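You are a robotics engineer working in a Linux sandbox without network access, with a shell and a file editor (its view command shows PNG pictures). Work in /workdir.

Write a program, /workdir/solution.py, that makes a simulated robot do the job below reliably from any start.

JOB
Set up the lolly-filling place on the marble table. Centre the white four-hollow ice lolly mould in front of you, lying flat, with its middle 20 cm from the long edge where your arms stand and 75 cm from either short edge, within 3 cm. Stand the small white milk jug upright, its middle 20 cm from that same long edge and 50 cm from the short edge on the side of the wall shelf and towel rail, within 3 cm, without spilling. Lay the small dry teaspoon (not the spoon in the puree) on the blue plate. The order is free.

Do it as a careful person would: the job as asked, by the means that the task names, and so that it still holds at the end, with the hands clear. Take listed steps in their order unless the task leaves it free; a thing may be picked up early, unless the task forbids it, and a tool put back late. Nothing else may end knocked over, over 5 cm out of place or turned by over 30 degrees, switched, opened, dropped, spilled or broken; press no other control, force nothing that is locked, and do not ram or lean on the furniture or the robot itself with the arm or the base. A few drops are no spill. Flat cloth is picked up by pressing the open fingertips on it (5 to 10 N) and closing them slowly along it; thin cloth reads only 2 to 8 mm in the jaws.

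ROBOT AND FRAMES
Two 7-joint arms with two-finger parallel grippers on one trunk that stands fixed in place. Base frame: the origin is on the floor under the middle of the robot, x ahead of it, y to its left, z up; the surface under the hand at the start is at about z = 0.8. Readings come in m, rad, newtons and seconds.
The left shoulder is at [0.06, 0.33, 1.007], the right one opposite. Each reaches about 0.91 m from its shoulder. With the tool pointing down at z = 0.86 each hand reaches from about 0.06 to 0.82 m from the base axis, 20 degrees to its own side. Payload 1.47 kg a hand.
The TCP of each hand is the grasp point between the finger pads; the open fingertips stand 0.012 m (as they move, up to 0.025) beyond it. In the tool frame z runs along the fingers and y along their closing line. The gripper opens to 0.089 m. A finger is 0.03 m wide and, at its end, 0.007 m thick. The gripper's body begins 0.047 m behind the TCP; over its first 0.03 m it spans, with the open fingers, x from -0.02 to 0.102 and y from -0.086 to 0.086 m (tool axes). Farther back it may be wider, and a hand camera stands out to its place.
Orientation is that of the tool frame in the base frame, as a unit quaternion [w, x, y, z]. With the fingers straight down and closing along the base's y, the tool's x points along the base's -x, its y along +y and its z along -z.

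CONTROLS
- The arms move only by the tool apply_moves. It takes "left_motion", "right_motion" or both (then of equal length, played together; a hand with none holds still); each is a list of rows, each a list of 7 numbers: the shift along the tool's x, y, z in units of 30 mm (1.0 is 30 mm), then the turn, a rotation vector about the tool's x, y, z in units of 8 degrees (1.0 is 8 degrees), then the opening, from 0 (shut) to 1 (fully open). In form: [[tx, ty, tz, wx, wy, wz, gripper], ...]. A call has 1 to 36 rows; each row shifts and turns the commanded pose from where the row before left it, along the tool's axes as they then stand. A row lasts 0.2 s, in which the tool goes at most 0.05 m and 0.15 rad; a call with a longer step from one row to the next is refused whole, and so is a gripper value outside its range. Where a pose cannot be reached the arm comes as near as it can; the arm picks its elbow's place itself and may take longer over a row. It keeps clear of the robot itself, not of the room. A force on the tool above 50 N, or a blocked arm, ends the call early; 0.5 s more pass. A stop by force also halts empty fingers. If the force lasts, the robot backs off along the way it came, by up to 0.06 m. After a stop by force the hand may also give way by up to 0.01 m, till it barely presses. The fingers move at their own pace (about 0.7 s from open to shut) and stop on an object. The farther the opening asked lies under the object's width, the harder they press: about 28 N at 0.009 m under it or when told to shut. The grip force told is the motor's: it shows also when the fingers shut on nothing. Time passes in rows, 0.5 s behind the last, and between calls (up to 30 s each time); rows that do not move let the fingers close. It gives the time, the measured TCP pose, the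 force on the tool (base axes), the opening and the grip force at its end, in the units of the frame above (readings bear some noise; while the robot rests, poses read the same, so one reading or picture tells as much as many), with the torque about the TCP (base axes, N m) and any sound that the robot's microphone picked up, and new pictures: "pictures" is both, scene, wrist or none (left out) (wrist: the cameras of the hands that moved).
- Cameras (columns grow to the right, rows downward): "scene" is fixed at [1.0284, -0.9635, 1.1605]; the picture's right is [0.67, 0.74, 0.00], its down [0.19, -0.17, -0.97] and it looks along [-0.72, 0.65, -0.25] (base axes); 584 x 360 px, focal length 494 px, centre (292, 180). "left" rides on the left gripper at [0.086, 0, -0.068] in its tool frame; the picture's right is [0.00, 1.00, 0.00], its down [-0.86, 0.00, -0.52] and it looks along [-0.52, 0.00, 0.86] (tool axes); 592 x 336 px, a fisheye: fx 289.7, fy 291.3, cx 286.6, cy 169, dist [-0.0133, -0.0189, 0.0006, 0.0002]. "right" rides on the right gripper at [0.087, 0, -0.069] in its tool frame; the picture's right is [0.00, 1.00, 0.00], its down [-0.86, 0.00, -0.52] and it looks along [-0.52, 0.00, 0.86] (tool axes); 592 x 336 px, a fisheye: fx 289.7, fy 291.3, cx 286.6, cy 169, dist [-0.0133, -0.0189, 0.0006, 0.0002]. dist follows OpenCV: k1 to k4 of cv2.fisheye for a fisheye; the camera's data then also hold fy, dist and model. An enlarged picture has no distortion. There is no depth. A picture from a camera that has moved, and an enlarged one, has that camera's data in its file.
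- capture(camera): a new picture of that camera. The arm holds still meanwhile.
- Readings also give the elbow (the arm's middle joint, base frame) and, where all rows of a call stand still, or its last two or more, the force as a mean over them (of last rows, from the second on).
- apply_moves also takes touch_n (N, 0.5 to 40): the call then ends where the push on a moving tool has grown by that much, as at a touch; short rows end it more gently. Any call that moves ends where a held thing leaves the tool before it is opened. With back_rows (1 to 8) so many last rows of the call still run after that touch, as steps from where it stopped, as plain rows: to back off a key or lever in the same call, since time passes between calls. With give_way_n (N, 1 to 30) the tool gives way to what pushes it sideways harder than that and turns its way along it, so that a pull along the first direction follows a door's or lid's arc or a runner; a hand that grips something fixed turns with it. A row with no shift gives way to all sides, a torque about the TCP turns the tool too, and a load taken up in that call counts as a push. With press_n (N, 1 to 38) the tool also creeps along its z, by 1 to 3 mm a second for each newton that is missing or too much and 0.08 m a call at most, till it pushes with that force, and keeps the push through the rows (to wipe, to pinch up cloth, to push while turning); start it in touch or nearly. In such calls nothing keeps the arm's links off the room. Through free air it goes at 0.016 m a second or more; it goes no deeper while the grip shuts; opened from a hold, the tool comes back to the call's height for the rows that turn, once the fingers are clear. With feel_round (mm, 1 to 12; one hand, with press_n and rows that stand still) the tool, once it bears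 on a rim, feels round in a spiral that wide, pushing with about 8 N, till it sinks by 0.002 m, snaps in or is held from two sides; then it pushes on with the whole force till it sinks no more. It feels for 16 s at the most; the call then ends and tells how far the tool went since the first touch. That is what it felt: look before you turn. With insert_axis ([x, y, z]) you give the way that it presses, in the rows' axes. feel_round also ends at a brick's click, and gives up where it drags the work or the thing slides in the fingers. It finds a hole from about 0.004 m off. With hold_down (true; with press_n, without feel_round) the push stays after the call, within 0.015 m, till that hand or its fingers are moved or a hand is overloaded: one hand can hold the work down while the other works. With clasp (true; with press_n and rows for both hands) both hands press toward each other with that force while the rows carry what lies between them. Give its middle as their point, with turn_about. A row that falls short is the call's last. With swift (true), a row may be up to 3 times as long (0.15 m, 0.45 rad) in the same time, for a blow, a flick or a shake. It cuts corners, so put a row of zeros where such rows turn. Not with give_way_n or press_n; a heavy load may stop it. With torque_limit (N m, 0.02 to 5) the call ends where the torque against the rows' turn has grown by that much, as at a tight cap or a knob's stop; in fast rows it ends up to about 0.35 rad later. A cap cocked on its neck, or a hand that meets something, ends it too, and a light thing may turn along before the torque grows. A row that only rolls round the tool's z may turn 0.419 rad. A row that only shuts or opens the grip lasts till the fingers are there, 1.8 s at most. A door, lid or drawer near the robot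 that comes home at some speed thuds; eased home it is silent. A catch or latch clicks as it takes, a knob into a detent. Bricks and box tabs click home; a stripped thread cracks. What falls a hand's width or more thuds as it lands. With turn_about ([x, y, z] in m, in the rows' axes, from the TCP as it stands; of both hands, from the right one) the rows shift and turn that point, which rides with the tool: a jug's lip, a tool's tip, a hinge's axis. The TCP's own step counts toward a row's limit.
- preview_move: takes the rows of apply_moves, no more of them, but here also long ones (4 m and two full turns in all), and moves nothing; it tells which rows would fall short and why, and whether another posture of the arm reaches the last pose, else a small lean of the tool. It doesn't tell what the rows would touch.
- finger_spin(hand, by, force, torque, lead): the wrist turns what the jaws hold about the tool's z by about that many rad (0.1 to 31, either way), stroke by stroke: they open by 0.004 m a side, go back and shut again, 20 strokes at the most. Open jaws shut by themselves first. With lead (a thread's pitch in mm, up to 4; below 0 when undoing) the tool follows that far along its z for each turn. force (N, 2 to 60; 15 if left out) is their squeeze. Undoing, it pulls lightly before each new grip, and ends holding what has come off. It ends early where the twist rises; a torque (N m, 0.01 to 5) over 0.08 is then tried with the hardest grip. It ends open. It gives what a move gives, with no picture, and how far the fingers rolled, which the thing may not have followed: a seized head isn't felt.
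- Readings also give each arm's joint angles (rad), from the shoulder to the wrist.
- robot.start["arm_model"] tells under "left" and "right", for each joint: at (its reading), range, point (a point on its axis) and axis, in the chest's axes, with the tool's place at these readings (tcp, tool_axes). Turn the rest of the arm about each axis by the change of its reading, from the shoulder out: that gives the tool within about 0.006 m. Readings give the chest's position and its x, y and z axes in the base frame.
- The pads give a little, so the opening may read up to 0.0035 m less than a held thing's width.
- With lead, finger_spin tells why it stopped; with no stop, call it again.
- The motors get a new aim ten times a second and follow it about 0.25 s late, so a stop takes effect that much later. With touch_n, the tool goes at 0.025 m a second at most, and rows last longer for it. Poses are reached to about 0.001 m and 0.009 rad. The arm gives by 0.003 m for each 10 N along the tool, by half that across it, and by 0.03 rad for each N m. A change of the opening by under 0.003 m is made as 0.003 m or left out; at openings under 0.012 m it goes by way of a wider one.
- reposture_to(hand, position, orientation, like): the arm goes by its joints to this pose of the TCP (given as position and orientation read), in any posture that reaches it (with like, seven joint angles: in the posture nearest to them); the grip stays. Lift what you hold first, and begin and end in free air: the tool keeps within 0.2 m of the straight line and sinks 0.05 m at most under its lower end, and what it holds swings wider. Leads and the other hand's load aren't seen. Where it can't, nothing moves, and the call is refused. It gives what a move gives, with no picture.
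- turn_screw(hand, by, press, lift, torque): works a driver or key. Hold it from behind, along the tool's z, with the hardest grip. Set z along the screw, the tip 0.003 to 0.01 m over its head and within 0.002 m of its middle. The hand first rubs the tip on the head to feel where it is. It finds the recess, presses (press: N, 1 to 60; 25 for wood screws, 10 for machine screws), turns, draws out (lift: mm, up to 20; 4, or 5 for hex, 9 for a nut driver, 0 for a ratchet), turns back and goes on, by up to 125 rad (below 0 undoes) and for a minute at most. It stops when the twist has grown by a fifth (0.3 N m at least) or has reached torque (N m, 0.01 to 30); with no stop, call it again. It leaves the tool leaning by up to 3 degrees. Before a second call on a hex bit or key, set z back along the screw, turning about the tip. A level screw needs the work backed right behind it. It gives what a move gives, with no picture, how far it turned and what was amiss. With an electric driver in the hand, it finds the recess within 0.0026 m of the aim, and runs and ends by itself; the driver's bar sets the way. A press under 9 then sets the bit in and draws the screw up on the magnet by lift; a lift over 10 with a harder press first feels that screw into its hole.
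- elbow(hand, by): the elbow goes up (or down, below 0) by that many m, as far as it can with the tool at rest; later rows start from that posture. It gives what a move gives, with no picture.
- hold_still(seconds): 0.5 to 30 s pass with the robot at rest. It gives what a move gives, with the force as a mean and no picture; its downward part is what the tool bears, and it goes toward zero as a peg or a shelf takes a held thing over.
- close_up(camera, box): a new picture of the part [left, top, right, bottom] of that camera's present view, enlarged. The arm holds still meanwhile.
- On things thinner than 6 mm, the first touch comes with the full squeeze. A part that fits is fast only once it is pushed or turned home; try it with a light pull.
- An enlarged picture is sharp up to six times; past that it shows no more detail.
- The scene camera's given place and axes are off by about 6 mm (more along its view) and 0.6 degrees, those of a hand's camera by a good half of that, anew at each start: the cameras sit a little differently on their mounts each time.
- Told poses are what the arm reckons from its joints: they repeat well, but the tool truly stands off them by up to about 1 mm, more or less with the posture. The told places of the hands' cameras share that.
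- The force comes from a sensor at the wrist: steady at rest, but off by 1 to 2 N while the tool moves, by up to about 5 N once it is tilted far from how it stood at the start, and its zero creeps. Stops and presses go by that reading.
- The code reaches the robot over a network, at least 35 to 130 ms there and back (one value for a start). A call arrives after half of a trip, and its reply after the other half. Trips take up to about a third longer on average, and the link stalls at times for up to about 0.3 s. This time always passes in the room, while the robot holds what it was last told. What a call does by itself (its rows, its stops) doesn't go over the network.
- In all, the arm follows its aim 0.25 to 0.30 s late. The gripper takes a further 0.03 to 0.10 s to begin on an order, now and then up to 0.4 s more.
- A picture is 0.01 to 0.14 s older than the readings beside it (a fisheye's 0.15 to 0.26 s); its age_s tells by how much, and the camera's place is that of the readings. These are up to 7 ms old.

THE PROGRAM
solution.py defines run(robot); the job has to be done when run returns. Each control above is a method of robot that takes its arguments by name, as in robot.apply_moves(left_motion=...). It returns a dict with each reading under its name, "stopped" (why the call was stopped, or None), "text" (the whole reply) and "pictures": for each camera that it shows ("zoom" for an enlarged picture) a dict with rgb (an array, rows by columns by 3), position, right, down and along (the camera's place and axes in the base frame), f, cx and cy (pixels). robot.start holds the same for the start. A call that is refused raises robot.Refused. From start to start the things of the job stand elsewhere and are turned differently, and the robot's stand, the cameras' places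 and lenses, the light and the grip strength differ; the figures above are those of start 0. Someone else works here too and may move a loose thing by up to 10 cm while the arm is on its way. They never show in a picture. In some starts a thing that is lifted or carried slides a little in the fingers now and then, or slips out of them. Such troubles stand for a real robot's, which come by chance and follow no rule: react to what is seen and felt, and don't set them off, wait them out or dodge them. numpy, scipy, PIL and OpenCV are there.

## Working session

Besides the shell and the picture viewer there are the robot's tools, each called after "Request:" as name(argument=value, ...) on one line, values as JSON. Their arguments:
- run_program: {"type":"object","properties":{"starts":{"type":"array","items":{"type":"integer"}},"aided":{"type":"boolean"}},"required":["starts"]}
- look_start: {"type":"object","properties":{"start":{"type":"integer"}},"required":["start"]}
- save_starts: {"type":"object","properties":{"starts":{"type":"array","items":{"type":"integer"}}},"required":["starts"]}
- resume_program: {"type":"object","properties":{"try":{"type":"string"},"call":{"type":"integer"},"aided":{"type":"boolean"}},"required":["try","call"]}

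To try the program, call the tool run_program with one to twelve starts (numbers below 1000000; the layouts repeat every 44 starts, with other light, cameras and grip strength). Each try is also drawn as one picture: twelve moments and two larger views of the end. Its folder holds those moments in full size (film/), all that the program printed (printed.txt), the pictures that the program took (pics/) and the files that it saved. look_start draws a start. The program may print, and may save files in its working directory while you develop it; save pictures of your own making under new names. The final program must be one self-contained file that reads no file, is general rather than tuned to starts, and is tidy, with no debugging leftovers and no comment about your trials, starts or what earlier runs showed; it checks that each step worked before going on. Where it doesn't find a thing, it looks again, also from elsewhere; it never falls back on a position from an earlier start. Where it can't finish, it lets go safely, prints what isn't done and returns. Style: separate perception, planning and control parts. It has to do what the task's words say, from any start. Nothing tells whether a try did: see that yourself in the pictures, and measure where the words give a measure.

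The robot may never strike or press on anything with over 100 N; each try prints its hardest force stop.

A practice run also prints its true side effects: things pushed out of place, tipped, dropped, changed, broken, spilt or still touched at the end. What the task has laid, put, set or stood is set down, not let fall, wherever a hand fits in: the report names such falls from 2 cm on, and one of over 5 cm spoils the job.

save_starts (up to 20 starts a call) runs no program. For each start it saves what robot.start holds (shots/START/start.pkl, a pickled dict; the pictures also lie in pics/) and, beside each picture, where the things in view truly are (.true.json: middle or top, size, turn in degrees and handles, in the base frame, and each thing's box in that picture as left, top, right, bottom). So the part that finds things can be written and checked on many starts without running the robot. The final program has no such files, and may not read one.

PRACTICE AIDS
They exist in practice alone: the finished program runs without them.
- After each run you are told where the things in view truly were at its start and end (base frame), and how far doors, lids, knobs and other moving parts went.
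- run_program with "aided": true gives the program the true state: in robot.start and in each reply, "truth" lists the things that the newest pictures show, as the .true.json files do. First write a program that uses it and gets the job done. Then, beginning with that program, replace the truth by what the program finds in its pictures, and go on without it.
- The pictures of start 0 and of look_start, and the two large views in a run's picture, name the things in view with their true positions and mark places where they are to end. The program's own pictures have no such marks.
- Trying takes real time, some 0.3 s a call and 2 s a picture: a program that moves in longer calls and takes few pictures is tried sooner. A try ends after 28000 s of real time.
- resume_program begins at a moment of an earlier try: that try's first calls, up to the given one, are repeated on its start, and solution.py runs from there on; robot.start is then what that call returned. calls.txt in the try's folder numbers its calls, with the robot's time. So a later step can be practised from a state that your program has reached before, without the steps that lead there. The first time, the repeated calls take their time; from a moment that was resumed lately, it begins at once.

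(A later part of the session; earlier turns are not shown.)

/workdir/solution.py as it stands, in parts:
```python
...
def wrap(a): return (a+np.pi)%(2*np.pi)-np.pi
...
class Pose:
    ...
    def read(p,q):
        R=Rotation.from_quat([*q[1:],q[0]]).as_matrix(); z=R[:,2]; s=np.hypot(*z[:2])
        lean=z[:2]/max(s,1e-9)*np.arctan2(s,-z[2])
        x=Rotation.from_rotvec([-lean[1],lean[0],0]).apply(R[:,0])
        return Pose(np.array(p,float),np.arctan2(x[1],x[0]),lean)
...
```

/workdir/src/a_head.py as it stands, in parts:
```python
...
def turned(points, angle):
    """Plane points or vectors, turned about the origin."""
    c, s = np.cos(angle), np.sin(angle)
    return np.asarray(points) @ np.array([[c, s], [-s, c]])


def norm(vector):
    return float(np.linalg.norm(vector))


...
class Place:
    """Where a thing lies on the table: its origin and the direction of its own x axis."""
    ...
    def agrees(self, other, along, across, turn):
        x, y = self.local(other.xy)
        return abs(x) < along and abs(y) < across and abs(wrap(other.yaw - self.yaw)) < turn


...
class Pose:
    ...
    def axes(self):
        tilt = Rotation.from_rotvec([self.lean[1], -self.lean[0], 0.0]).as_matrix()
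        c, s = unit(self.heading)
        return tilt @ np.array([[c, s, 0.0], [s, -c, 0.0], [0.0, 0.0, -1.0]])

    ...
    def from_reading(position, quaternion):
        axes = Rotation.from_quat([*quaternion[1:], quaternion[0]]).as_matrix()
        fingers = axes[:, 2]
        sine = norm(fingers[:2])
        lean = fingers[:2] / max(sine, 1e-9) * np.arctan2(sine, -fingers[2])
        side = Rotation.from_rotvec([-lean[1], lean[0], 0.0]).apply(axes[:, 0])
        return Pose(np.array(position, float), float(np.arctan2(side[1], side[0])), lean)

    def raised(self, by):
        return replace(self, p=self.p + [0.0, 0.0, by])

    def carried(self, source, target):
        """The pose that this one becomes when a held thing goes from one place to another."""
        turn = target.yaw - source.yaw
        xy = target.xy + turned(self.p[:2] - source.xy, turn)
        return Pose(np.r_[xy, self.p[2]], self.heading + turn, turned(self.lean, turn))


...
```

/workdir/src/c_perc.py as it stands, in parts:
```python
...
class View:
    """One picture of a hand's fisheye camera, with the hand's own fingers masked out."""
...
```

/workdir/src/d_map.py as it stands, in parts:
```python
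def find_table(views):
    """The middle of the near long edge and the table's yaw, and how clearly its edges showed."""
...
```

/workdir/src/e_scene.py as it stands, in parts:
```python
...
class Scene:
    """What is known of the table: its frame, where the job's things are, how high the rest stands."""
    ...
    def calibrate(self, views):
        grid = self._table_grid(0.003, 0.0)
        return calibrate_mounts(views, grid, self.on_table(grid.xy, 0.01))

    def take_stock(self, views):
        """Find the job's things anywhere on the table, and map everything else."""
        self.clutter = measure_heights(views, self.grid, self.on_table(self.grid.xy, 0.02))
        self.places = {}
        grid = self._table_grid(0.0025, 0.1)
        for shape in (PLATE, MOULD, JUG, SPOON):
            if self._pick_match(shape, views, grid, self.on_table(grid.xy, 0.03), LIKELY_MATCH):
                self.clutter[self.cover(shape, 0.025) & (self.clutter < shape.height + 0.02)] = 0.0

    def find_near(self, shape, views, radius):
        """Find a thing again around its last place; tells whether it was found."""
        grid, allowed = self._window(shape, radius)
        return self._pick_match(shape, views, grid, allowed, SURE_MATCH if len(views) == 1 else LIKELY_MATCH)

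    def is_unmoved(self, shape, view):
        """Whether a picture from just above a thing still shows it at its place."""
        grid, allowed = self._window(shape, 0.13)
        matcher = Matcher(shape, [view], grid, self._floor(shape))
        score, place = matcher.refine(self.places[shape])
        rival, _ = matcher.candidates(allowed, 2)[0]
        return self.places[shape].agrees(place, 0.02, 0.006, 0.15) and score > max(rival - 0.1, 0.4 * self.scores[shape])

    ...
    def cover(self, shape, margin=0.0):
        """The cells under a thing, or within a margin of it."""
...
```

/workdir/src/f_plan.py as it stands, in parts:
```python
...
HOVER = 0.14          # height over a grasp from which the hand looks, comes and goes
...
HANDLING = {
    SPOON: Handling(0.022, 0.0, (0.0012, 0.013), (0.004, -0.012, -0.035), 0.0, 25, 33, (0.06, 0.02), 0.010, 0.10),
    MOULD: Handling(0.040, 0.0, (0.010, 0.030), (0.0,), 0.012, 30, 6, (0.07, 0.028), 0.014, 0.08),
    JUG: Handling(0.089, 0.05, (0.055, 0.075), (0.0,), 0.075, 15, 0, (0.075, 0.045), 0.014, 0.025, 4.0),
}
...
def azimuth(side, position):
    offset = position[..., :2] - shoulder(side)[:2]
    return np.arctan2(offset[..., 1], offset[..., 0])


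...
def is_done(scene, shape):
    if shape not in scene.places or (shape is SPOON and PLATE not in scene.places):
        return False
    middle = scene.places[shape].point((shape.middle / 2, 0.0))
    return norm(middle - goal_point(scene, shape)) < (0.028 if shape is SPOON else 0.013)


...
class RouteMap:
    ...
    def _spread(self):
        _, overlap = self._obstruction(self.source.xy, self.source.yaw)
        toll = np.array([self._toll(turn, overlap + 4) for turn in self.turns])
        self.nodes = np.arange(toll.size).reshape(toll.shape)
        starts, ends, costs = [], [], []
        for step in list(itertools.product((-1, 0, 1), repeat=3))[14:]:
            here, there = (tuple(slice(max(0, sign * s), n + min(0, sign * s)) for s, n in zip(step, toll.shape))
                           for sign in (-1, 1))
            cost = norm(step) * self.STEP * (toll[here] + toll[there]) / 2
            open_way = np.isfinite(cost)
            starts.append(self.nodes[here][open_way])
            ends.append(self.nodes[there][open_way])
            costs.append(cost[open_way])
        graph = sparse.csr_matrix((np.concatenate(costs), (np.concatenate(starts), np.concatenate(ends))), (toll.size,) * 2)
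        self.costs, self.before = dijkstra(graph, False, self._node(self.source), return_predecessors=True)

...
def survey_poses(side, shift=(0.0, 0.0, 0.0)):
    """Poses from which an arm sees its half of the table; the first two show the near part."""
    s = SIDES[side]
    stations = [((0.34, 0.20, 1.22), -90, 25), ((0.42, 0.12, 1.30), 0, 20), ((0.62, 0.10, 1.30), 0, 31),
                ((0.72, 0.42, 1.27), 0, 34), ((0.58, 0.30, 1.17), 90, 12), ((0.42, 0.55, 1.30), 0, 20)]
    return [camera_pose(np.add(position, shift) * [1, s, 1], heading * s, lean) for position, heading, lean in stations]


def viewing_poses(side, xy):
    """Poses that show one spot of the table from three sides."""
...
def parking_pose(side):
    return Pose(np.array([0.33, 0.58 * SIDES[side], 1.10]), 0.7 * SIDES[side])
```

View /workdir/v.png

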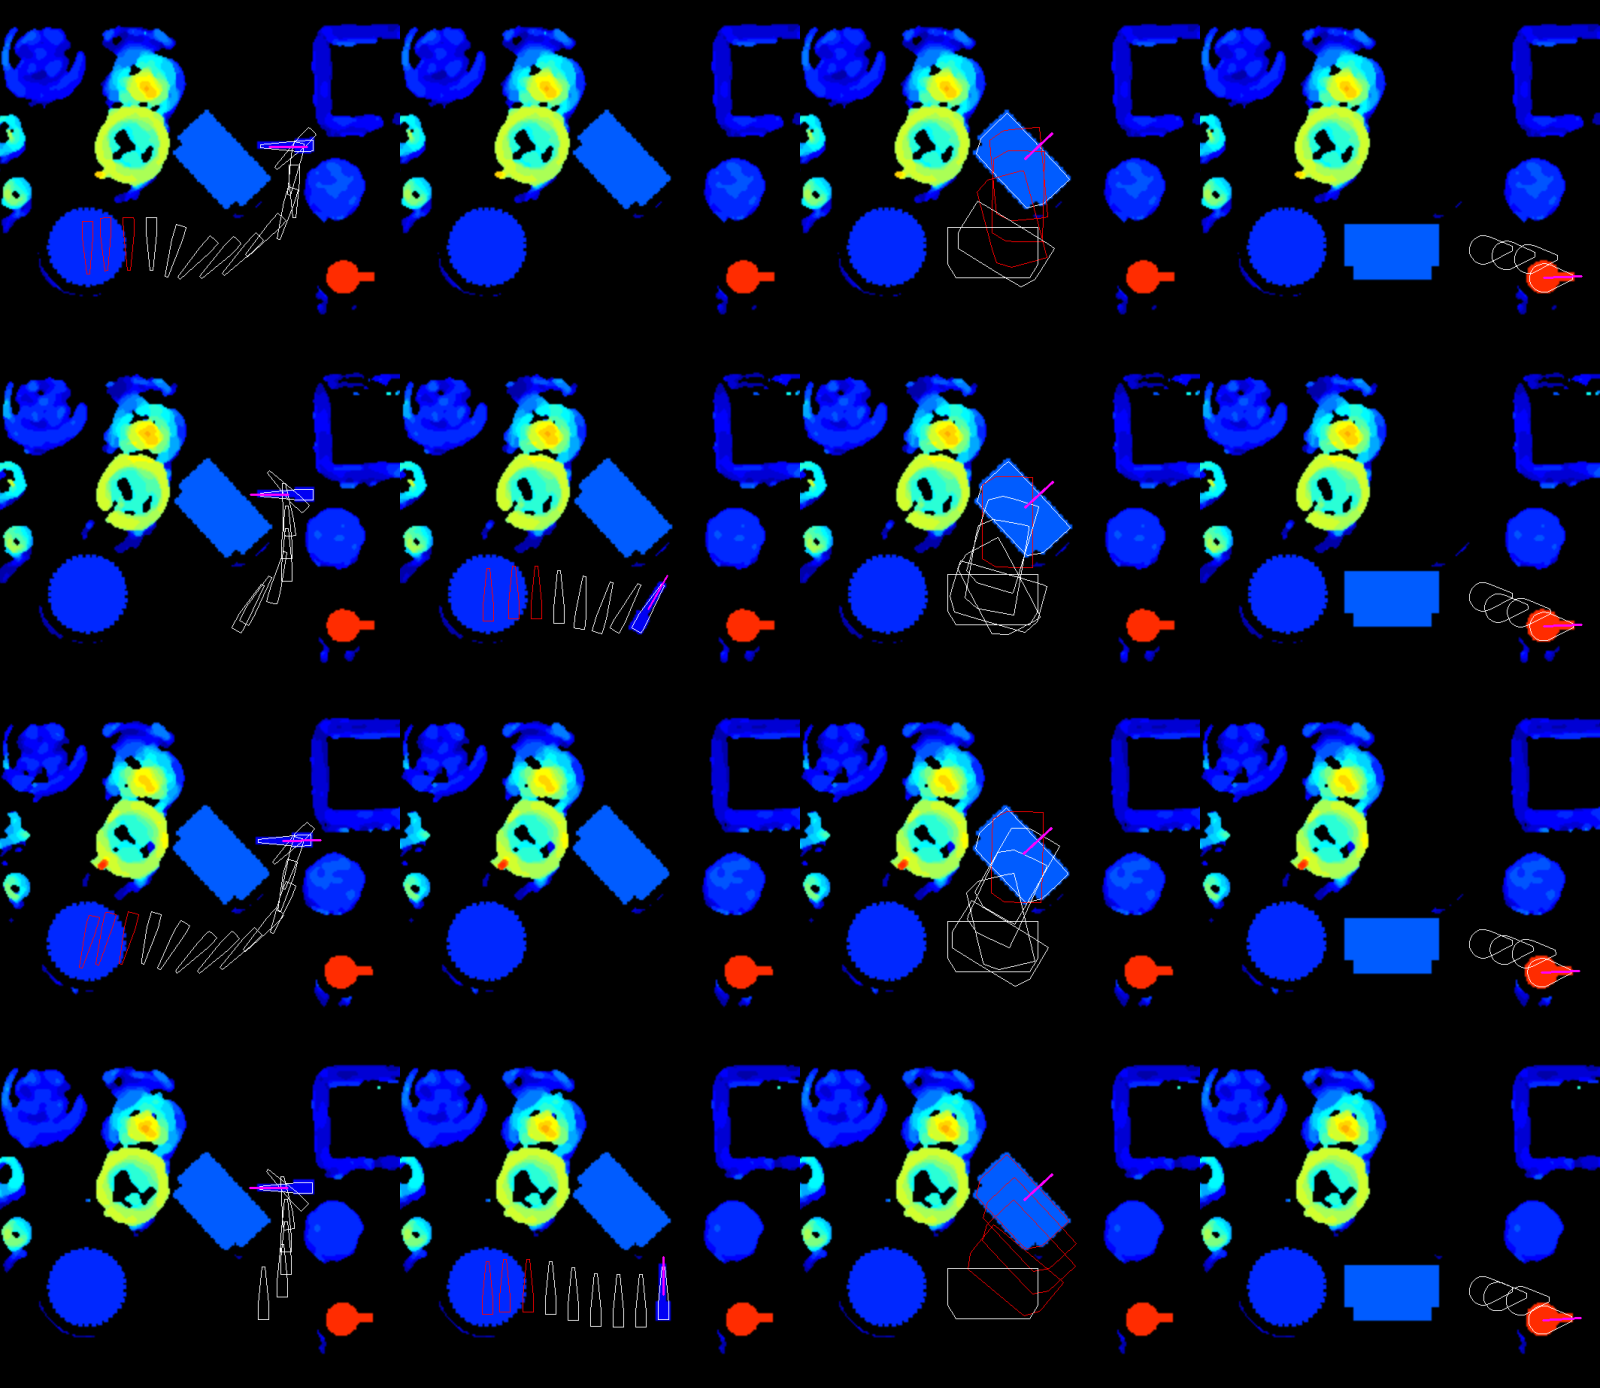

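```bash
cd /workdir; python3 - <<'E'
p='src/e_scene.py'; s=open(p).read()
s=s.replace('''                self.clutter[self.cover(shape, 0.025) & (self.clutter < shape.height + 0.02)] = 0.0
''','''                own = self.cover(shape, 0.025) & (self.clutter < shape.height + 0.02)
                shadow = self.cover(shape, 0.07) & (ndimage.maximum_filter(self.clutter * ~own, 5) < 0.012)
                self.clutter[own | shadow] = 0.0
''')
open(p,'w').write(s)
p='src/f_plan.py'; s=open(p).read()
s=s.replace('cost = norm(step) * self.STEP * (toll[here] + toll[there]) / 2','''length = norm(np.multiply(step, [self.TURN * self.shape.radius, self.STEP, self.STEP]))
            cost = length * (toll[here] + toll[there]) / 2''')
open(p,'w').write(s)
E
cat > src/g_control.py <<'E'

# ======================================================================================
# Control
# ======================================================================================

FULL_OPENING = 0.089
ROW_TIME, ROW_SHIFT, ROW_TURN, MOST_ROWS = 0.2, 0.03, np.radians(8), 36


class Setback(Exception):
    """A step did not work; the hand withdraws and the thing is looked at anew."""


class Arm:
    def __init__(self, robot, side):
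        self.robot, self.side = robot, side
        self.reply = robot.start
        self.asked_opening = FULL_OPENING
        self.mount = np.zeros(6)

    def reading(self, name):
        return self.reply[f"{self.side}_{name}"]

    @property
    def pose(self):
        return Pose.from_reading(self.reading("position"), self.reading("orientation"))

    def is_at(self, goal):
        return norm(self.pose.p - goal.p) < 0.005 and norm(self.pose.axes - goal.axes) < 0.06

    def _play(self, rows, touch=None):
        rows = [[*map(float, row), float(self.asked_opening / FULL_OPENING)] for row in rows]
        options = {"touch_n": touch} if touch else {}
        self.reply = self.robot.apply_moves(**{f"{self.side}_motion": rows}, **options)
        return self.reply["stopped"]

    def follow(self, poses, speed, touch=None):
        """Go through the poses, easing in and out; gives the reason if the move was stopped."""
        here = self.pose
        middle = azimuth(self.side, here.p) + SIDES[self.side] * self.reading("joint angles")[6]
        knots = [[*here.p, middle + wrap(here.heading - middle), *here.lean]]
        for pose in poses:
            outward = azimuth(self.side, pose.p)
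            knots.append([*pose.p, outward + wrap(pose.heading - outward), *pose.lean])
        knots = np.array(knots)
        steps = np.diff(knots, axis=0)
        turns = np.abs(steps[:, 3]) + np.linalg.norm(steps[:, 4:], axis=1)
        times = np.maximum(np.linalg.norm(steps[:, :3], axis=1) / speed, turns / min(0.65, 7 * speed))
        clock = np.r_[0, np.cumsum(times + 1e-6)] / ROW_TIME
        calls = int(np.ceil(clock[-1] / (MOST_ROWS - 4)))
        share = clock[-1] / calls
        count = int(np.ceil(share)) + (0 if speed < 0.015 else 3)
        pace = np.minimum(np.minimum(np.arange(count) + 1, count - np.arange(count)), 1 if speed < 0.015 else 4)
        for call in range(calls):
            moments = share * (call + np.r_[0, np.cumsum(pace)] / pace.sum())
            states = np.array([np.interp(moments, clock, column) for column in knots.T]).T
            way = [Pose(state[:3], state[3], state[4:]) for state in states]
            rows = [[*a.axes.T @ (b.p - a.p) / ROW_SHIFT, *Rotation.from_matrix(a.axes.T @ b.axes).as_rotvec() / ROW_TURN]
                    for a, b in zip(way, way[1:])]
            if self._play(rows, touch):
                break
        return self.reply["stopped"]

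    def move(self, goal, speed, touch=None):
        return self.follow([goal], speed, touch)

    def travel(self, goal, opening=None):
        """Go through free air, over everything on the table; tells whether the goal was reached."""
        self.asked_opening = opening or self.asked_opening
        for _ in range(2):
            if norm(self.pose.p - goal.p) < 0.001 and self.is_at(goal):
                break
            if self.move(goal, 0.2):
                self.move(self.pose.raised(0.03), 0.05)
                return False
            if self.is_at(goal):
                break
        return self.is_at(goal)

    def grip(self, opening):
        """Drive the jaws to an opening; gives the opening that they reached."""
        self.asked_opening = opening
        self._play(np.zeros((5, 6)))
        return self.reading("opening")

    def touch_down(self, depth, force):
        """Sink gently, by the depth at most; tells whether something was touched."""
        return bool(self.move(self.pose.raised(-depth), 0.008, force))

    def look(self):
        picture = self.robot.capture(camera=self.side)["pictures"][self.side]
        return View(picture, self.side, self.pose, self.reading("opening"), self.mount)


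class Hand:
    """One arm taking, carrying and setting down one thing. Each step raises Setback if it fails."""

    def __init__(self, arm, shape, grasp):
        self.arm, self.handling, self.grasp = arm, HANDLING[shape], grasp

    @property
    def holds(self):
        least, most = self.handling.width
        return least < self.arm.reading("opening") < most and self.arm.asked_opening == self.handling.squeeze

    def sink_to(self, height):
        goal = self.grasp.pose.raised(self.grasp.floor + height)
        clear = height >= self.handling.looks[0]
        if self.arm.move(goal, 0.08 if clear else 0.025, None if clear else 4.0) or not self.arm.is_at(goal):
            raise Setback("the hand did not get down to it")

    def take(self):
        if self.handling.depth == 0:
            self._feel_for_floor()
        else:
            self.arm.move(self.grasp.pose, 0.02, 4.0)
            if self.arm.pose.p[2] > self.grasp.pose.p[2] + 0.005:
                raise Setback("the fingers met something on the way down")
        self.arm.grip(self.handling.squeeze)
        if not self.holds:
            raise Setback(f"the jaws closed to {1000 * self.arm.reading('opening'):.0f} mm, which is not its width")

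    def _feel_for_floor(self):
        """Bring the fingertips just over what the thing lies on. A hand that leans sideways has one
        finger higher, so it closes most of the way and sinks again."""
        self._touch_and_ease_off(self.arm.pose.p[2] - self.grasp.pose.p[2] + 0.005)
        if abs(self.grasp.pose.axes[2, 1]) > 0.08:
            self.arm.grip(0.013)
            self._touch_and_ease_off(0.008)

    def _touch_and_ease_off(self, depth):
        if not self.arm.touch_down(depth, 3.0):
            raise Setback("the fingertips did not find the table")
        self.arm.move(self.arm.pose.raised(0.001), 0.01)

    def carry(self, poses):
        """Lift the thing and take it along the poses."""
        lifted = self.arm.pose
        lifted = lifted.raised(max(poses[0].p[2] - lifted.p[2], 0.004))
        self._go([lifted], 0.03, None)
        self._go(poses[1:], self.handling.speed, self.handling.guard)

    def _go(self, poses, speed, guard):
        stopped = self.arm.follow(poses, speed, guard)
        if not self.holds or "left the tool" in (stopped or ""):
            raise Setback("it slipped out of the fingers")
        if stopped or not self.arm.is_at(poses[-1]):
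            raise Setback("the carry was stopped short")

    def shift(self, by):
        self._go([replace(self.arm.pose, p=self.arm.pose.p + [*by, 0.0])], 0.06, None)

    def let_go(self):
        """Set down whatever is still held, open the jaws and rise clear."""
        if self.holds:
            self.arm.touch_down(max(self.arm.pose.p[2] - self.grasp.pose.p[2], 0.0) + 0.006, 3.5)
        if self.arm.asked_opening != self.handling.opening:
            self.arm.grip(self.handling.opening)
        rise = self.grasp.pose.p[2] + HOVER - self.arm.pose.p[2]
        if rise > 0.005:
            self.arm.move(self.arm.pose.raised(rise), 0.08)
E
cat > src/h_job.py <<'E'

# ======================================================================================
# The job
# ======================================================================================

ORDER = (SPOON, MOULD, JUG)
GOALS = {SPOON: "the teaspoon is not on the blue plate", MOULD: "the mould is not at its place",
         JUG: "the jug is not at its place"}
SURVEY_SHIFTS = ((0.0, 0.0, 0.0), (0.03, 0.08, -0.05))
ROUNDS, GOES_PER_ROUND = 3, 10


class Job:
    def __init__(self, robot):
        self.arms = {side: Arm(robot, side) for side in SIDES}
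        self.scene = None
        self.failures = {shape: Counter() for shape in ORDER}

    # ---- looking ----

    def park(self, *sides):
        for side in sides:
            self.arms[side].travel(parking_pose(side), FULL_OPENING)

    def arm_alone(self, side):
        """An arm, once the other one is out of its way."""
        self.park(*(other for other in SIDES if other != side))
        return self.arms[side]

    def gather(self, poses_for):
        views = []
        for side in SIDES:
            arm = self.arm_alone(side)
            for pose in poses_for(side):
                arm.travel(pose, FULL_OPENING)
                views.append(arm.look())
        return views

    def find_frame(self, views):
        """Find the table and calibrate the hand cameras on it."""
        table, clarity = find_table(views)
        if clarity > 0.25:
            for side, mount in Scene(table).calibrate(views).items():
                self.arms[side].mount = mount
            self.scene = Scene(find_table(views)[0])

    def survey(self):
        """Look over the whole table, and again from other spots if anything is missing."""
        for shift in SURVEY_SHIFTS:
            views = self.gather(lambda side: survey_poses(side, shift))
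            if self.scene is None:
                self.find_frame(views)
            if self.scene is not None:
                self.scene.take_stock(views)
                if len(self.scene.places) == len(ORDER) + 1:
                    return

    def look_for(self, shape, arm):
        """Find a thing from above; failing that from several sides, then all over the table."""
        if self.scene.find_near(shape, [arm.look()], 0.14):
            return
        print(f"{shape.name}: not made out from above, looking from other sides")
        views = []
        for pose in viewing_poses(arm.side, self.scene.places[shape].xy):
            arm.travel(pose, FULL_OPENING)
            views.append(arm.look())
        if len(views) < 2 or not self.scene.find_near(shape, views, 0.18):
            self.survey()

    def check_all(self):
        """Look once more at where everything now stands."""
        views = self.gather(lambda side: survey_poses(side)[:2])
        if not all(shape in self.scene.places and self.scene.find_near(shape, views, 0.14) for shape in (PLATE, *ORDER)):
            self.survey()

    # ---- moving things ----

    def can_plan(self, shape):
        return shape in self.scene.places and (shape is not SPOON or PLATE in self.scene.places)

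    def aim(self, shape):
        """Hover over a thing until a look bears out its place; gives the transfer, or None."""
        for _ in range(6):
            transfer = plan_transfer(self.scene, shape, self.failures[shape]) if self.can_plan(shape) else None
            if transfer is None or is_done(self.scene, shape):
                return None
            grasp, believed = transfer.grasp, self.scene.places[shape]
            arm, hover = self.arm_alone(grasp.side), grasp.pose.raised(HOVER)
            if not arm.travel(hover, HANDLING[shape].opening):
                self.failures[shape][grasp.choice] += 3.0
                continue
            self.look_for(shape, arm)
            seen = self.scene.places.get(shape)
            if seen and believed.agrees(seen, 0.012, 0.012, 0.12):
                grasp = replace(grasp, pose=grasp.pose.carried(believed, seen))
                if not arm.is_at(hover):
                    self.arm_alone(grasp.side).travel(grasp.pose.raised(HOVER), HANDLING[shape].opening)
                return replace(transfer, grasp=grasp)
        return None

    def bring(self, shape, transfer):
        """One go at a transfer. It ends with the hand empty and the thing seen anew."""
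        grasp, source = transfer.grasp, self.scene.places[shape]
        arm = self.arms[grasp.side]
        hand, taken = Hand(arm, shape, grasp), False
        try:
            for height in hand.handling.looks:
                hand.sink_to(height)
                if not self.scene.is_unmoved(shape, arm.look()):
                    raise Setback("it does not show where it was")
            hand.take()
            taken = True
            hand.carry([grasp.pose.carried(source, place).raised(lift) for place, lift in transfer.route])
            if shape is SPOON and transfer.final:
                self.centre_over_plate(hand)
        except Setback as setback:
            print(f"{shape.name}: {setback}")
            self.failures[shape][grasp.choice] += 0.05 if taken else 0.25
        finally:
            hand.let_go()
        turn = arm.pose.heading - grasp.pose.heading
        self.scene.places[shape] = Place(arm.pose.p[:2] + turned(source.xy - grasp.pose.p[:2], turn), wrap(source.yaw + turn))
        self.look_for(shape, arm)

    def centre_over_plate(self, hand):
        believed = self.scene.places[PLATE]
        if not self.scene.find_near(PLATE, [hand.arm.look()], 0.13):
            raise Setback("the plate does not show under it")
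        offset = self.scene.places[PLATE].xy - believed.xy
        if norm(offset) > 0.01:
            hand.shift(offset)

    def settle(self, shape):
        for _ in range(GOES_PER_ROUND):
            transfer = None if is_done(self.scene, shape) else self.aim(shape)
            if transfer is None:
                return
            self.bring(shape, transfer)

    def work(self):
        self.survey()
        for _ in range(ROUNDS if self.scene else 0):
            for shape in ORDER:
                self.settle(shape)
            self.check_all()
            if not self.undone():
                return

    def undone(self):
        return [GOALS[shape] for shape in ORDER if self.scene is None or not is_done(self.scene, shape)]


def run(robot):
    job = Job(robot)
    try:
        job.work()
        job.park(*SIDES)
    except robot.Refused as refusal:
        print(f"Stopped, since a move was refused: {refusal}")
    undone = job.undone()
    print("Not done: " + "; ".join(undone) + "." if undone else "The mould, the jug and the teaspoon are in place.")
E
cat > dev/tail.py <<'E'


# ---- dev tracing ----
import time as _t
_OUT=open('trace.txt','w')
def _say(*a): __builtins__['print'](*a,file=_OUT,flush=True) if isinstance(__builtins__,dict) else __builtins__.print(*a,file=_OUT,flush=True)
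import builtins as _b
def print(*a): _b.print(*a); _say('>>>',*a)
np.set_printoptions(suppress=True,precision=4)
def _wrap(cls,name,f):
    old=getattr(cls,name)
    def new(s,*a,**k):
        r=old(s,*a,**k); f(s,r,*a,**k); return r
    setattr(cls,name,new)
_wrap(Arm,'follow',lambda s,r,poses,speed,touch=None:_say(s.side,'to',np.round(poses[-1].p,4),'v',speed,'t',touch,'err',s.pose.p-poses[-1].p,(r or '')[:60],s.reading('ft_force'),s.reading('opening'),'q7',s.reading('joint angles')[6],'elb',s.reading('elbow')[2],s.reply['clock'],s.reply.get('sound','')))
_wrap(Arm,'grip',lambda s,r,w:_say('grip',w,r,s.reading('ft_force')))
_N=[0]
def _lk(s,r): _N[0]+=1; _say('  look',_N[0],s.side)
_wrap(Arm,'look',_lk)
_wrap(Scene,'_pick_match',lambda s,r,shape,views,*a:_say('  match',shape.name,len(views),r,shape in s.places and (round(float(s.scores[shape]),2),s.places[shape].xy,round(np.degrees(s.places[shape].yaw)))))
_wrap(Matcher,'candidates',lambda s,r,*a:_say('    cand',[(round(float(c[0]),2),np.round(c[1].xy,3).tolist(),round(np.degrees(c[1].yaw))) for c in r[:3]]))
_wrap(Scene,'is_unmoved',lambda s,r,shape,v:_say('  unmoved',r))
_wrap(Job,'bring',lambda s,r,*a:_say('== end of go'))
_pt=plan_transfer
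def plan_transfer(scene,shape,f):
    P=_pt(scene,shape,f)
    _say('PLAN',shape.name,P and (P.grasp.choice,np.degrees(turned(P.grasp.pose.lean,-P.grasp.pose.heading)),'floor',P.grasp.floor,round(float(P.grasp.cost),2),P.final,round(float(P.cost),2),P.route[-1][0].xy,round(np.degrees(P.route[-1][0].yaw)),max(l for _,l in P.route)))
    return P
E
cat > dev/build.sh <<'E'
cd /workdir; cat src/[a-h]_*.py > final.py; cp final.py solution.py; for f in "$@"; do cat dev/$f.py >> solution.py; done; python3 -c "import ast;ast.parse(open('solution.py').read())"; wc -l solution.py
E
bash dev/build.sh tail; python3 -m pyflakes final.py 2>/dev/null
```

```text
1233 solution.py
```

Request:
run_program(starts=[3])

```text
start 3: the program ran to its end; ended at 303 s after 123 calls; force stops 0; side effects: none; picture: runs/007_start3/film.png
truly, at the start (base frame, m): milk jug middle [0.3, -0.368, 0.85], turned -90.0 degrees; marble table top [0.6, 0.05, 0.8], turned -90.0 degrees; teaspoon middle [0.65, -0.2, 0.807], turned -90.0 degrees; dessert plate top [0.38, 0.33, 0.806], turned -90.0 degrees; ice lolly mould middle [0.604, -0.022, 0.813], turned -137.0 degrees; spoon middle [0.619, 0.246, 0.857], turned -50.0 degrees; bowl middle [0.652, 0.207, 0.837], turned -90.0 degrees; side plate middle [0.38, 0.33, 0.81], turned -90.0 degrees; lolly stick middle [0.514, -0.335, 0.821], turned -87.0 degrees; lolly stick middle [0.534, -0.335, 0.821], turned -92.0 degrees; lolly stick middle [0.555, -0.335, 0.821], turned -88.0 degrees; saucer middle [0.545, -0.335, 0.81], turned -90.0 degrees; lolly stick middle [0.576, -0.335, 0.821], turned -94.0 degrees; lettuce middle [0.808, 0.169, 0.844], turned -90.0 degrees; dial middle [0.52, 0.52, 0.848], turned to 0.0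 degrees (shut 0.0, open 355.0)
truly, at the end (base frame, m): milk jug middle [0.375, -0.211, 0.85], turned -88.0 degrees; marble table top [0.6, 0.05, 0.8], turned -90.0 degrees; teaspoon middle [0.381, 0.331, 0.813], turned -176.0 degrees; dessert plate top [0.38, 0.33, 0.806], turned -90.0 degrees; ice lolly mould middle [0.364, 0.05, 0.813], turned -90.0 degrees; dial middle [0.52, 0.52, 0.848], turned to 0.0 degrees (shut 0.0, open 355.0); banana middle [0.5, 0.68, 0.819], turned -78.0 degrees; kitchen timer middle [0.52, 0.52, 0.817], turned -102.0 degrees; side plate middle [0.38, 0.33, 0.81], turned -90.0 degrees; silicone spatula middle [0.57, -0.57, 0.806], turned -8.0 degrees; lolly stick middle [0.514, -0.335, 0.821], turned -87.0 degrees; lolly stick middle [0.534, -0.335, 0.821], turned -92.0 degrees; lolly stick middle [0.555, -0.335, 0.821], turned -88.0 degrees; saucer middle [0.545, -0.335, 0.81], turned -90.0 degrees; lolly stick middle [0.576, -0.335, 0.821], turned -94.0 degrees
truly, parts that move: dial turns from 0 (shut) to 355 (open) degrees: 0 at the start, 0 to 0 on the way, 0 at the end; kitchen scale tare button slides from 0 (shut) to 2 (open) mm: -0 at the start, -0 to -0 on the way, -0 at the end
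teaspoon: the jaws closed to 0 mm, which is not its width
teaspoon: it does not show where it was
The mould, the jug and the teaspoon are in place.
```

```bash
cd /workdir; cut -c1-230 runs/007_start3/trace.txt | sed -n '28,200p'
```

```text
  match plate 12 True (0.94, array([0.3812, 0.3302]), -179)
    cand [(0.62, [0.617, -0.034], -47), (0.62, [0.617, -0.034], -47), (0.45, [0.573, -0.075], -47)]
  match mould 12 True (0.62, array([ 0.6172, -0.0339]), -47)
    cand [(0.63, [0.3, -0.351], -87), (0.32, [0.686, 0.528], 108), (0.3, [0.939, -0.377], -92)]
  match jug 12 True (0.63, array([ 0.3004, -0.3508]), -87)
    cand [(0.66, [0.651, -0.198], -89), (0.49, [0.63, -0.552], 172), (0.46, [0.512, 0.704], 99)]
  match teaspoon 12 True (0.66, array([ 0.6512, -0.1979]), -89)
PLAN teaspoon (('left', 0.0, -0.035), array([25.,  6.]), 'floor', 0.0, 1.67, True, 3.88, array([0.3812, 0.3302]), -14, np.float64(0.03))
left to [ 0.6481 -0.1524  0.9706] v 0.2 t None err [-0.0004  0.0005 -0.0014]  [0.2, 0.3, -0.5] 0.0216 q7 -1.038 elb 1.163 82.7 
  look 13 left
    cand [(0.79, [0.65, -0.197], -90), (0.79, [0.65, -0.197], -90), (0.38, [0.62, -0.205], -61)]
  match teaspoon 1 True (0.79, array([ 0.6497, -0.1975]), -90)
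left to [ 0.647  -0.152   0.8906] v 0.08 t None err [-0.0003 -0.0005 -0.0003]  [0.5, 0.2, -0.4] 0.0216 q7 -1.127 elb 1.1509 85.4 
  look 14 left
    cand [(0.78, [0.649, -0.198], -89), (0.41, [0.652, -0.155], 87)]
  unmoved True
left to [ 0.647  -0.152   0.8506] v 0.025 t 4.0 err [-0.      0.0001  0.0009]  [0.2, 0.3, -0.5] 0.0216 q7 -1.147 elb 1.141 88.7 
  look 15 left
    cand [(0.81, [0.649, -0.198], -90), (0.47, [0.652, -0.155], 87)]
  unmoved True
left to [ 0.647  -0.1519  0.8256] v 0.008 t 3.0 err [-0.0001 -0.0006  0.005 ] stopped in row 16 (left hand): the force on the tool changed [0.2, 0.6, 0.2] 0.0216 q7 -1.157 elb 1.133 92.8 
left to [ 0.6469 -0.1525  0.8316] v 0.01 t None err [-0.0005  0.0004  0.    ]  [0.0, 0.4, -0.1] 0.0216 q7 -1.157 elb 1.1339 93.7 
grip 0.013 0.0127 [0.2, 0.3, -0.1]
left to [ 0.6464 -0.1521  0.8236] v 0.008 t 3.0 err [ 0.0002 -0.0001  0.0067] stopped in row 5 (left hand): the force on the tool changed  [-0.2, 0.5, 0.3] 0.0127 q7 -1.157 elb 1.133 97.2 
left to [ 0.6466 -0.1522  0.8313] v 0.01 t None err [ 0.0001  0.0001 -0.0001]  [0.2, 0.3, -0.7] 0.0127 q7 -1.157 elb 1.133 98.0 
grip 0.0 0.0 [0.2, 0.3, -0.7]
>>> teaspoon: the jaws closed to 0 mm, which is not its width
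grip 0.022 0.0221 [0.2, 0.3, -0.6]
left to [ 0.6467 -0.1522  0.9706] v 0.08 t None err [ 0.      0.0007 -0.0004]  [0.1, 0.3, -0.7] 0.0221 q7 -1.047 elb 1.1619 105.1 
  look 16 left
    cand [(0.75, [0.651, -0.197], -90), (0.75, [0.651, -0.197], -90), (0.46, [0.653, -0.148], 88)]
  match teaspoon 1 True (0.75, array([ 0.6513, -0.1973]), -90)
== end of go
PLAN teaspoon (('left', 0.0, -0.012), array([25.,  9.]), 'floor', 0.0, 1.72, True, 3.89, array([0.3812, 0.3302]), -15, np.float64(0.03))
left to [ 0.6476 -0.1747  0.9714] v 0.2 t None err [-0.0005 -0.0002  0.0005]  [-0.1, 0.3, -0.4] 0.0221 q7 -1.018 elb 1.1531 108.0 
  look 17 left
    cand [(0.69, [0.652, -0.197], -92), (0.4, [0.629, -0.202], -68), (0.36, [0.557, -0.28], -9)]
  match teaspoon 1 True (0.69, array([ 0.6523, -0.1974]), -92)
left to [ 0.6493 -0.1748  0.8914] v 0.08 t None err [0.0001 0.0007 0.0003]  [0.0, 0.9, -0.6] 0.0221 q7 -1.098 elb 1.1389 110.9 
  look 18 left
    cand [(0.66, [0.679, -0.254], -98), (0.41, [0.681, -0.274], -92)]
  unmoved False
>>> teaspoon: it does not show where it was
left to [ 0.6494 -0.1741  0.9714] v 0.08 t None err [ 0.     -0.0003 -0.0001]  [0.1, 0.6, -0.4] 0.0221 q7 -1.038 elb 1.1461 113.6 
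  look 19 left
    cand [(0.59, [0.684, -0.264], -96), (0.41, [0.556, -0.28], -10), (0.39, [0.689, -0.238], 85)]
  match teaspoon 1 True (0.59, array([ 0.6838, -0.2639]), -96)
== end of go
PLAN teaspoon (('right', 3.141592653589793, 0.004), array([0., 0.]), 'floor', 0.0, 0.07, False, 4.2, array([ 0.3438, -0.0839]), -216, np.float64(0.03))
left to [0.33 0.58 1.1 ] v 0.2 t None err [-0.0027 -0.0011  0.    ]  [0.0, 0.2, -0.3] 0.0889 q7 0.152 elb 1.292 120.3 
right to [ 0.6833 -0.2679  0.965 ] v 0.2 t None err [-0.0004  0.0009 -0.0001]  [-0.1, -0.3, 0.1] 0.0221 q7 -1.484 elb 1.2241 125.0 
  look 20 right
    cand [(0.63, [0.687, -0.266], -96), (0.45, [0.691, -0.277], -88), (0.44, [0.689, -0.221], 89)]
  match teaspoon 1 True (0.63, array([ 0.6867, -0.2658]), -96)
right to [ 0.6863 -0.2698  0.885 ] v 0.08 t None err [ 0.0006 -0.0002 -0.0003]  [-0.1, -0.2, 0.3] 0.0221 q7 -1.503 elb 1.21 128.0 
  look 21 right
    cand [(0.62, [0.688, -0.266], -95), (0.47, [0.689, -0.221], 90)]
  unmoved True
right to [ 0.6863 -0.2698  0.845 ] v 0.025 t 4.0 err [ 0.0001 -0.0005  0.0004]  [0.0, 0.0, 0.4] 0.0221 q7 -1.525 elb 1.2011 131.2 
  look 22 right
    cand [(0.56, [0.687, -0.265], -95), (0.43, [0.804, -0.301], -177)]
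  unmoved True
right to [ 0.6864 -0.2703  0.82  ] v 0.008 t 3.0 err [0.0002 0.0004 0.0059] stopped in row 15 (right hand): the force on the tool change [-0.3, 0.0, 1.4] 0.0216 q7 -1.529 elb 1.1947 135.3 
right to [ 0.6866 -0.2699  0.8269] v 0.01 t None err [ 0.0001  0.0001 -0.0002]  [-0.1, 0.1, 0.1] 0.0221 q7 -1.529 elb 1.1947 136.2 
grip 0.0 0.0065 [0.4, 0.1, 0.2]
right to [ 0.6865 -0.2706  0.855 ] v 0.03 t None err [-0.0005  0.0006  0.0001]  [-0.1, 0.1, -0.2] 0.0065 q7 -1.518 elb 1.2051 140.3 
right to [ 0.3405 -0.0815  0.835 ] v 0.1 t None err [-0.0001 -0.0015 -0.0003]  [0.3, 0.1, -0.2] 0.0065 q7 1.421 elb 1.303 147.1 
right to [ 0.3404 -0.083   0.819 ] v 0.008 t 3.5 err [0.0001 0.0005 0.0077] stopped in row 7 (right hand): the force on the tool changed [0.0, 0.0, 0.1] 0.0065 q7 1.407 elb 1.3029 149.1 
grip 0.022 0.0221 [0.0, 0.2, -0.1]
right to [ 0.3405 -0.0825  0.965 ] v 0.08 t None err [-0.0005 -0.0002  0.0003]  [0.6, -0.1, 0.4] 0.0221 q7 1.506 elb 1.2981 154.1 
  look 23 right
    cand [(0.78, [0.345, -0.086], 142), (0.78, [0.345, -0.086], 142), (0.48, [0.377, -0.114], -41)]
  match teaspoon 1 True (0.78, array([ 0.3447, -0.0856]), 142)
== end of go
PLAN teaspoon (('left', 3.141592653589793, 0.004), array([0., 0.]), 'floor', 0.0, 0.02, True, 1.32, array([0.3812, 0.3302]), 187, np.float64(0.03000000000000002))
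right to [ 0.33 -0.58  1.1 ] v 0.2 t None err [-0.0015  0.      0.0006]  [-0.2, 0.3, -0.1] 0.0889 q7 0.686 elb 1.2 159.1 
left to [ 0.3415 -0.0831  0.965 ] v 0.2 t None err [-0.001  -0.0008 -0.0006]  [-0.2, 0.1, -0.1] 0.0216 q7 0.358 elb 1.293 164.0 
  look 24 left
    cand [(0.79, [0.344, -0.085], 142), (0.79, [0.344, -0.085], 142), (0.51, [0.379, -0.112], -39)]
  match teaspoon 1 True (0.79, array([ 0.3438, -0.0853]), 142)
left to [ 0.3407 -0.0829  0.885 ] v 0.08 t None err [ 0.0003  0.0005 -0.0005]  [-0.2, 0.1, -0.1] 0.0216 q7 0.391 elb 1.2839 166.7 
  look 25 left
    cand [(0.66, [0.342, -0.085], 142), (0.53, [0.378, -0.112], -39)]
  unmoved True
left to [ 0.3407 -0.0829  0.845 ] v 0.025 t 4.0 err [-0.0003  0.0002  0.0003]  [-0.4, 0.2, -0.1] 0.0216 q7 0.431 elb 1.2761 170.0 
  look 26 left
    cand [(0.49, [0.342, -0.086], 143), (0.43, [0.378, -0.113], -35)]
  unmoved True
left to [ 0.3404 -0.0827  0.82  ] v 0.008 t 3.0 err [-0.0006 -0.0001  0.0054] stopped in row 15 (left hand): the force on the tool changed [-0.4, 0.5, 0.2] 0.0216 q7 0.461 elb 1.2702 174.1 
left to [ 0.3398 -0.0828  0.8264] v 0.01 t None err [ 0.0002 -0.0003  0.0002]  [-0.3, 0.3, -0.1] 0.0216 q7 0.459 elb 1.2699 175.0 
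grip 0.0 0.0065 [-0.3, 0.2, -0.3]
left to [ 0.34   -0.0832  0.835 ] v 0.03 t None err [ 0.      0.0006 -0.0001]  [-0.4, 0.2, -0.6] 0.0065 q7 0.452 elb 1.273 178.7 
left to [0.3772 0.3297 0.855 ] v 0.1 t None err [-0.0005  0.0006 -0.0025]  [-0.2, 0.0, -0.4] 0.0065 q7 0.127 elb 1.301 184.6 
  look 27 left
    cand [(0.77, [0.378, 0.329], -3), (0.77, [0.378, 0.329], 2), (0.77, [0.378, 0.329], -169)]
  match plate 1 True (0.77, array([0.3782, 0.3291]), -3)
left to [0.3767 0.3303 0.819 ] v 0.008 t 3.5 err [ 0.0007 -0.0005  0.0135] stopped in row 15 (left hand): the force on the tool changed [0.1, 0.0, 0.1] 0.0065 q7 0.127 elb 1.303 188.5 
grip 0.022 0.0221 [0.0, -0.1, -0.1]
left to [0.3774 0.3298 0.965 ] v 0.08 t None err [ 0.      0.0002 -0.0003]  [-0.3, -0.1, -0.1] 0.0221 q7 0.129 elb 1.286 193.5 
  look 28 left
    cand [(0.76, [0.38, 0.331], -175), (0.49, [0.366, 0.328], -172), (0.4, [0.441, 0.254], 31)]
  match teaspoon 1 True (0.76, array([0.3801, 0.3314]), -175)
== end of go
PLAN mould (('left', 0.0, 0.0), array([0., 0.]), 'floor', 0.0, 0.01, True, 0.74, array([0.385, 0.05 ]), 0, np.float64(0.014))
right to [ 0.33 -0.58  1.1 ] v 0.2 t None err [0.     0.0002 0.0005]  [0.0, 0.0, 0.2] 0.0889 q7 0.686 elb 1.2011 196.5 
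left to [ 0.6172 -0.0339  0.9759] v 0.2 t None err [0.0025 0.0016 0.0005]  [0.1, 0.2, 0.3] 0.04 q7 -0.169 elb 1.1781 200.0 
  look 29 left
    cand [(0.6, [0.618, -0.038], -47), (0.6, [0.618, -0.038], -47), (0.45, [0.574, -0.078], -47)]
  match mould 1 True (0.6, array([ 0.6183, -0.0377]), -47)
left to [ 0.6183 -0.0377  0.9059] v 0.08 t None err [-0.0003  0.0004 -0.0005]  [-0.2, 0.5, -0.2] 0.04 q7 -0.154 elb 1.1779 202.9 
  look 30 left
    cand [(0.61, [0.62, -0.039], -47), (0.4, [0.576, -0.08], -48)]
  unmoved True
left to [ 0.6183 -0.0377  0.8639] v 0.025 t 4.0 err [-0.0003  0.0001  0.    ]  [-0.1, 0.1, -0.2] 0.04 q7 -0.147 elb 1.1708 206.5 
  look 31 left
    cand [(0.52, [0.621, -0.039], -47), (0.35, [0.576, -0.081], -47)]
  unmoved True
left to [ 0.6183 -0.0377  0.8359] v 0.02 t 4.0 err [-0.0001  0.0001 -0.0007]  [-0.2, 0.3, 0.0] 0.04 q7 -0.141 elb 1.164 209.9 
grip 0.0 0.0208 [0.2, 1.0, 0.5]
left to [ 0.6182 -0.0376  0.8499] v 0.03 t None err [-0.0002 -0.0004 -0.0003]  [-0.1, 0.0, -1.4] 0.0208 q7 -0.143 elb 1.168 213.8 
left to [0.385  0.05   0.8499] v 0.08 t None err [0.0005 0.0002 0.0009]  [-0.1, 0.0, -1.3] 0.0208 q7 0.723 elb 1.298 220.3 
left to [0.3855 0.0502 0.8299] v 0.008 t 3.5 err [ 0.0003 -0.0003  0.0054] stopped in row 13 (left hand): the force on the tool changed [-0.4, 0.5, -0.3] 0.0208 q7 0.737 elb 1.2949 223.5 
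grip 0.04 0.04 [-0.1, 0.4, -0.5]
left to [0.3858 0.0499 0.9759] v 0.08 t None err [-0.0007  0.0009 -0.0003]  [0.0, 0.2, -0.4] 0.04 q7 0.668 elb 1.304 228.4 
  look 32 left
    cand [(0.64, [0.384, 0.05], 0), (0.64, [0.384, 0.05], 0), (0.49, [0.384, 0.11], 0)]
  match mould 1 True (0.64, array([0.384 , 0.0496]), 0)
== end of go
PLAN jug (('right', 0.0, 0.0), array([0., 0.]), 'floor', 0.0, 0.07, True, 0.37, array([ 0.3756, -0.1905]), -87, np.float64(0.014))
left to [0.33 0.58 1.1 ] v 0.2 t None err [ 0.0003  0.0006 -0.0009]  [-0.1, 0.3, -0.2] 0.0889 q7 0.147 elb 1.293 233.6 
right to [ 0.3004 -0.3508  1.027 ] v 0.2 t None err [-0.0003 -0.0003 -0.002 ]  [-0.2, -0.3, -0.4] 0.0889 q7 1.855 elb 1.2151 236.4 
  look 33 right
    cand [(0.73, [0.302, -0.348], -89), (0.42, [0.302, -0.368], -88), (0.39, [0.194, -0.31], -77)]
  match jug 1 True (0.73, array([ 0.3023, -0.3484]), -89)
right to [ 0.3023 -0.3484  0.962 ] v 0.08 t None err [0.0006 0.0005 0.0008]  [0.0, 0.1, -0.1] 0.0889 q7 1.888 elb 1.2149 239.1 
  look 34 right
    cand [(0.69, [0.302, -0.348], -89), (0.47, [0.191, -0.384], 128)]
  unmoved True
right to [ 0.3023 -0.3484  0.932 ] v 0.025 t 4.0 err [ 0.0001 -0.0002  0.0004]  [-0.2, 0.0, 0.4] 0.0889 q7 1.892 elb 1.2169 242.2 
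  look 35 right
    cand [(0.59, [0.302, -0.351], -89), (0.44, [0.202, -0.392], -175)]
  unmoved True
right to [ 0.3023 -0.3484  0.887 ] v 0.02 t 4.0 err [-0.0003 -0.     -0.0004]  [0.2, 0.1, 0.2] 0.0889 q7 1.897 elb 1.2282 246.4 
grip 0.05 0.0632 [-1.8, 0.0, 1.1]
right to [ 0.3016 -0.3484  0.901 ] v 0.03 t None err [0.0006 0.0001 0.0006]  [0.1, 0.3, -3.9] 0.0632 q7 1.892 elb 1.2231 250.3 
right to [ 0.3756 -0.1905  0.901 ] v 0.025 t 4.0 err [-0.0007  0.0003 -0.    ]  [-0.1, 0.4, -3.8] 0.0632 q7 2.115 elb 1.2969 260.1 
right to [ 0.3749 -0.1902  0.881 ] v 0.008 t 3.5 err [ 0.0002 -0.0009  0.0059] stopped in row 12 (right hand): the force on the tool change [0.1, -0.5, -2.5] 0.0632 q7 2.107 elb 1.2988 263.1 
grip 0.089 0.0889 [0.1, -0.3, 0.1]
right to [ 0.3751 -0.1911  1.027 ] v 0.08 t None err [-0.0002  0.0004  0.0007]  [0.0, 0.1, -0.2] 0.0889 q7 2.117 elb 1.288 268.1 
  look 36 right
    cand [(0.76, [0.377, -0.191], -87), (0.48, [0.377, -0.209], -87), (0.35, [0.381, -0.06], 172)]
  match jug 1 True (0.76, array([ 0.3765, -0.1913]), -87)
== end of go
left to [0.33 0.58 1.1 ] v 0.2 t None err [ 0.0004  0.0001 -0.0002]  [0.0, 0.3, 0.0] 0.0889 q7 0.148 elb 1.293 270.2 
right to [ 0.34   -0.2492  1.122 ] v 0.2 t None err [ 0.0008  0.0001 -0.0004]  [0.2, -0.3, -0.5] 0.0889 q7 -0.543 elb 1.1092 277.1 
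  look 37 right
right to [ 0.3624 -0.12    1.2067] v 0.2 t None err [ 0.0005 -0.0005 -0.0001]  [0.2, -0.1, -0.1] 0.0889 q7 0.932 elb 1.2841 281.9 
  look 38 right
right to [ 0.33 -0.58  1.1 ] v 0.2 t None err [-0.0009  0.0001 -0.0013]  [0.2, 0.0, 0.4] 0.0889 q7 0.724 elb 1.1881 285.8 
left to [0.34   0.2492 1.122 ] v 0.2 t None err [-0.0004 -0.0006 -0.0006]  [0.2, 0.5, -0.1] 0.0889 q7 -1.267 elb 1.2479 291.2 
  look 39 left
left to [0.3624 0.12   1.2067] v 0.2 t None err [ 0.0009 -0.0004 -0.0008]  [0.2, 0.4, 0.2] 0.0889 q7 0.527 elb 1.2811 296.0 
  look 40 left
    cand [(0.94, [0.381, 0.33], 172), (0.94, [0.381, 0.33], -179), (0.94, [0.381, 0.33], 11)]
  match plate 4 True (0.94, array([0.3812, 0.3303]), 172)
    cand [(0.66, [0.382, 0.33], -174), (0.66, [0.382, 0.33], -174), (0.38, [0.378, 0.311], 164)]
  match teaspoon 4 True (0.66, array([0.3823, 0.3304]), -174)
    cand [(0.7, [0.383, 0.05], 0), (0.7, [0.383, 0.05], 0), (0.52, [0.383, 0.11], 0)]
  match mould 4 True (0.7, array([0.3831, 0.0502]), 0)
    cand [(0.68, [0.376, -0.192], -85), (0.24, [0.407, -0.244], 89), (0.24, [0.355, -0.246], 100)]
  match jug 4 True (0.68, array([ 0.3761, -0.1915]), -85)
right to [ 0.33 -0.58  1.1 ] v 0.2 t None err [ 0.0003  0.0005 -0.0004]  [0.0, 0.0, 0.3] 0.0889 q7 0.724 elb 1.1903 299.2 
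left to [0.33 0.58 1.1 ] v 0.2 t None err [-0.0003  0.0006 -0.0014]  [-0.1, 0.4, -0.6] 0.0889 q7 0.138 elb 1.2929 302.9 
```

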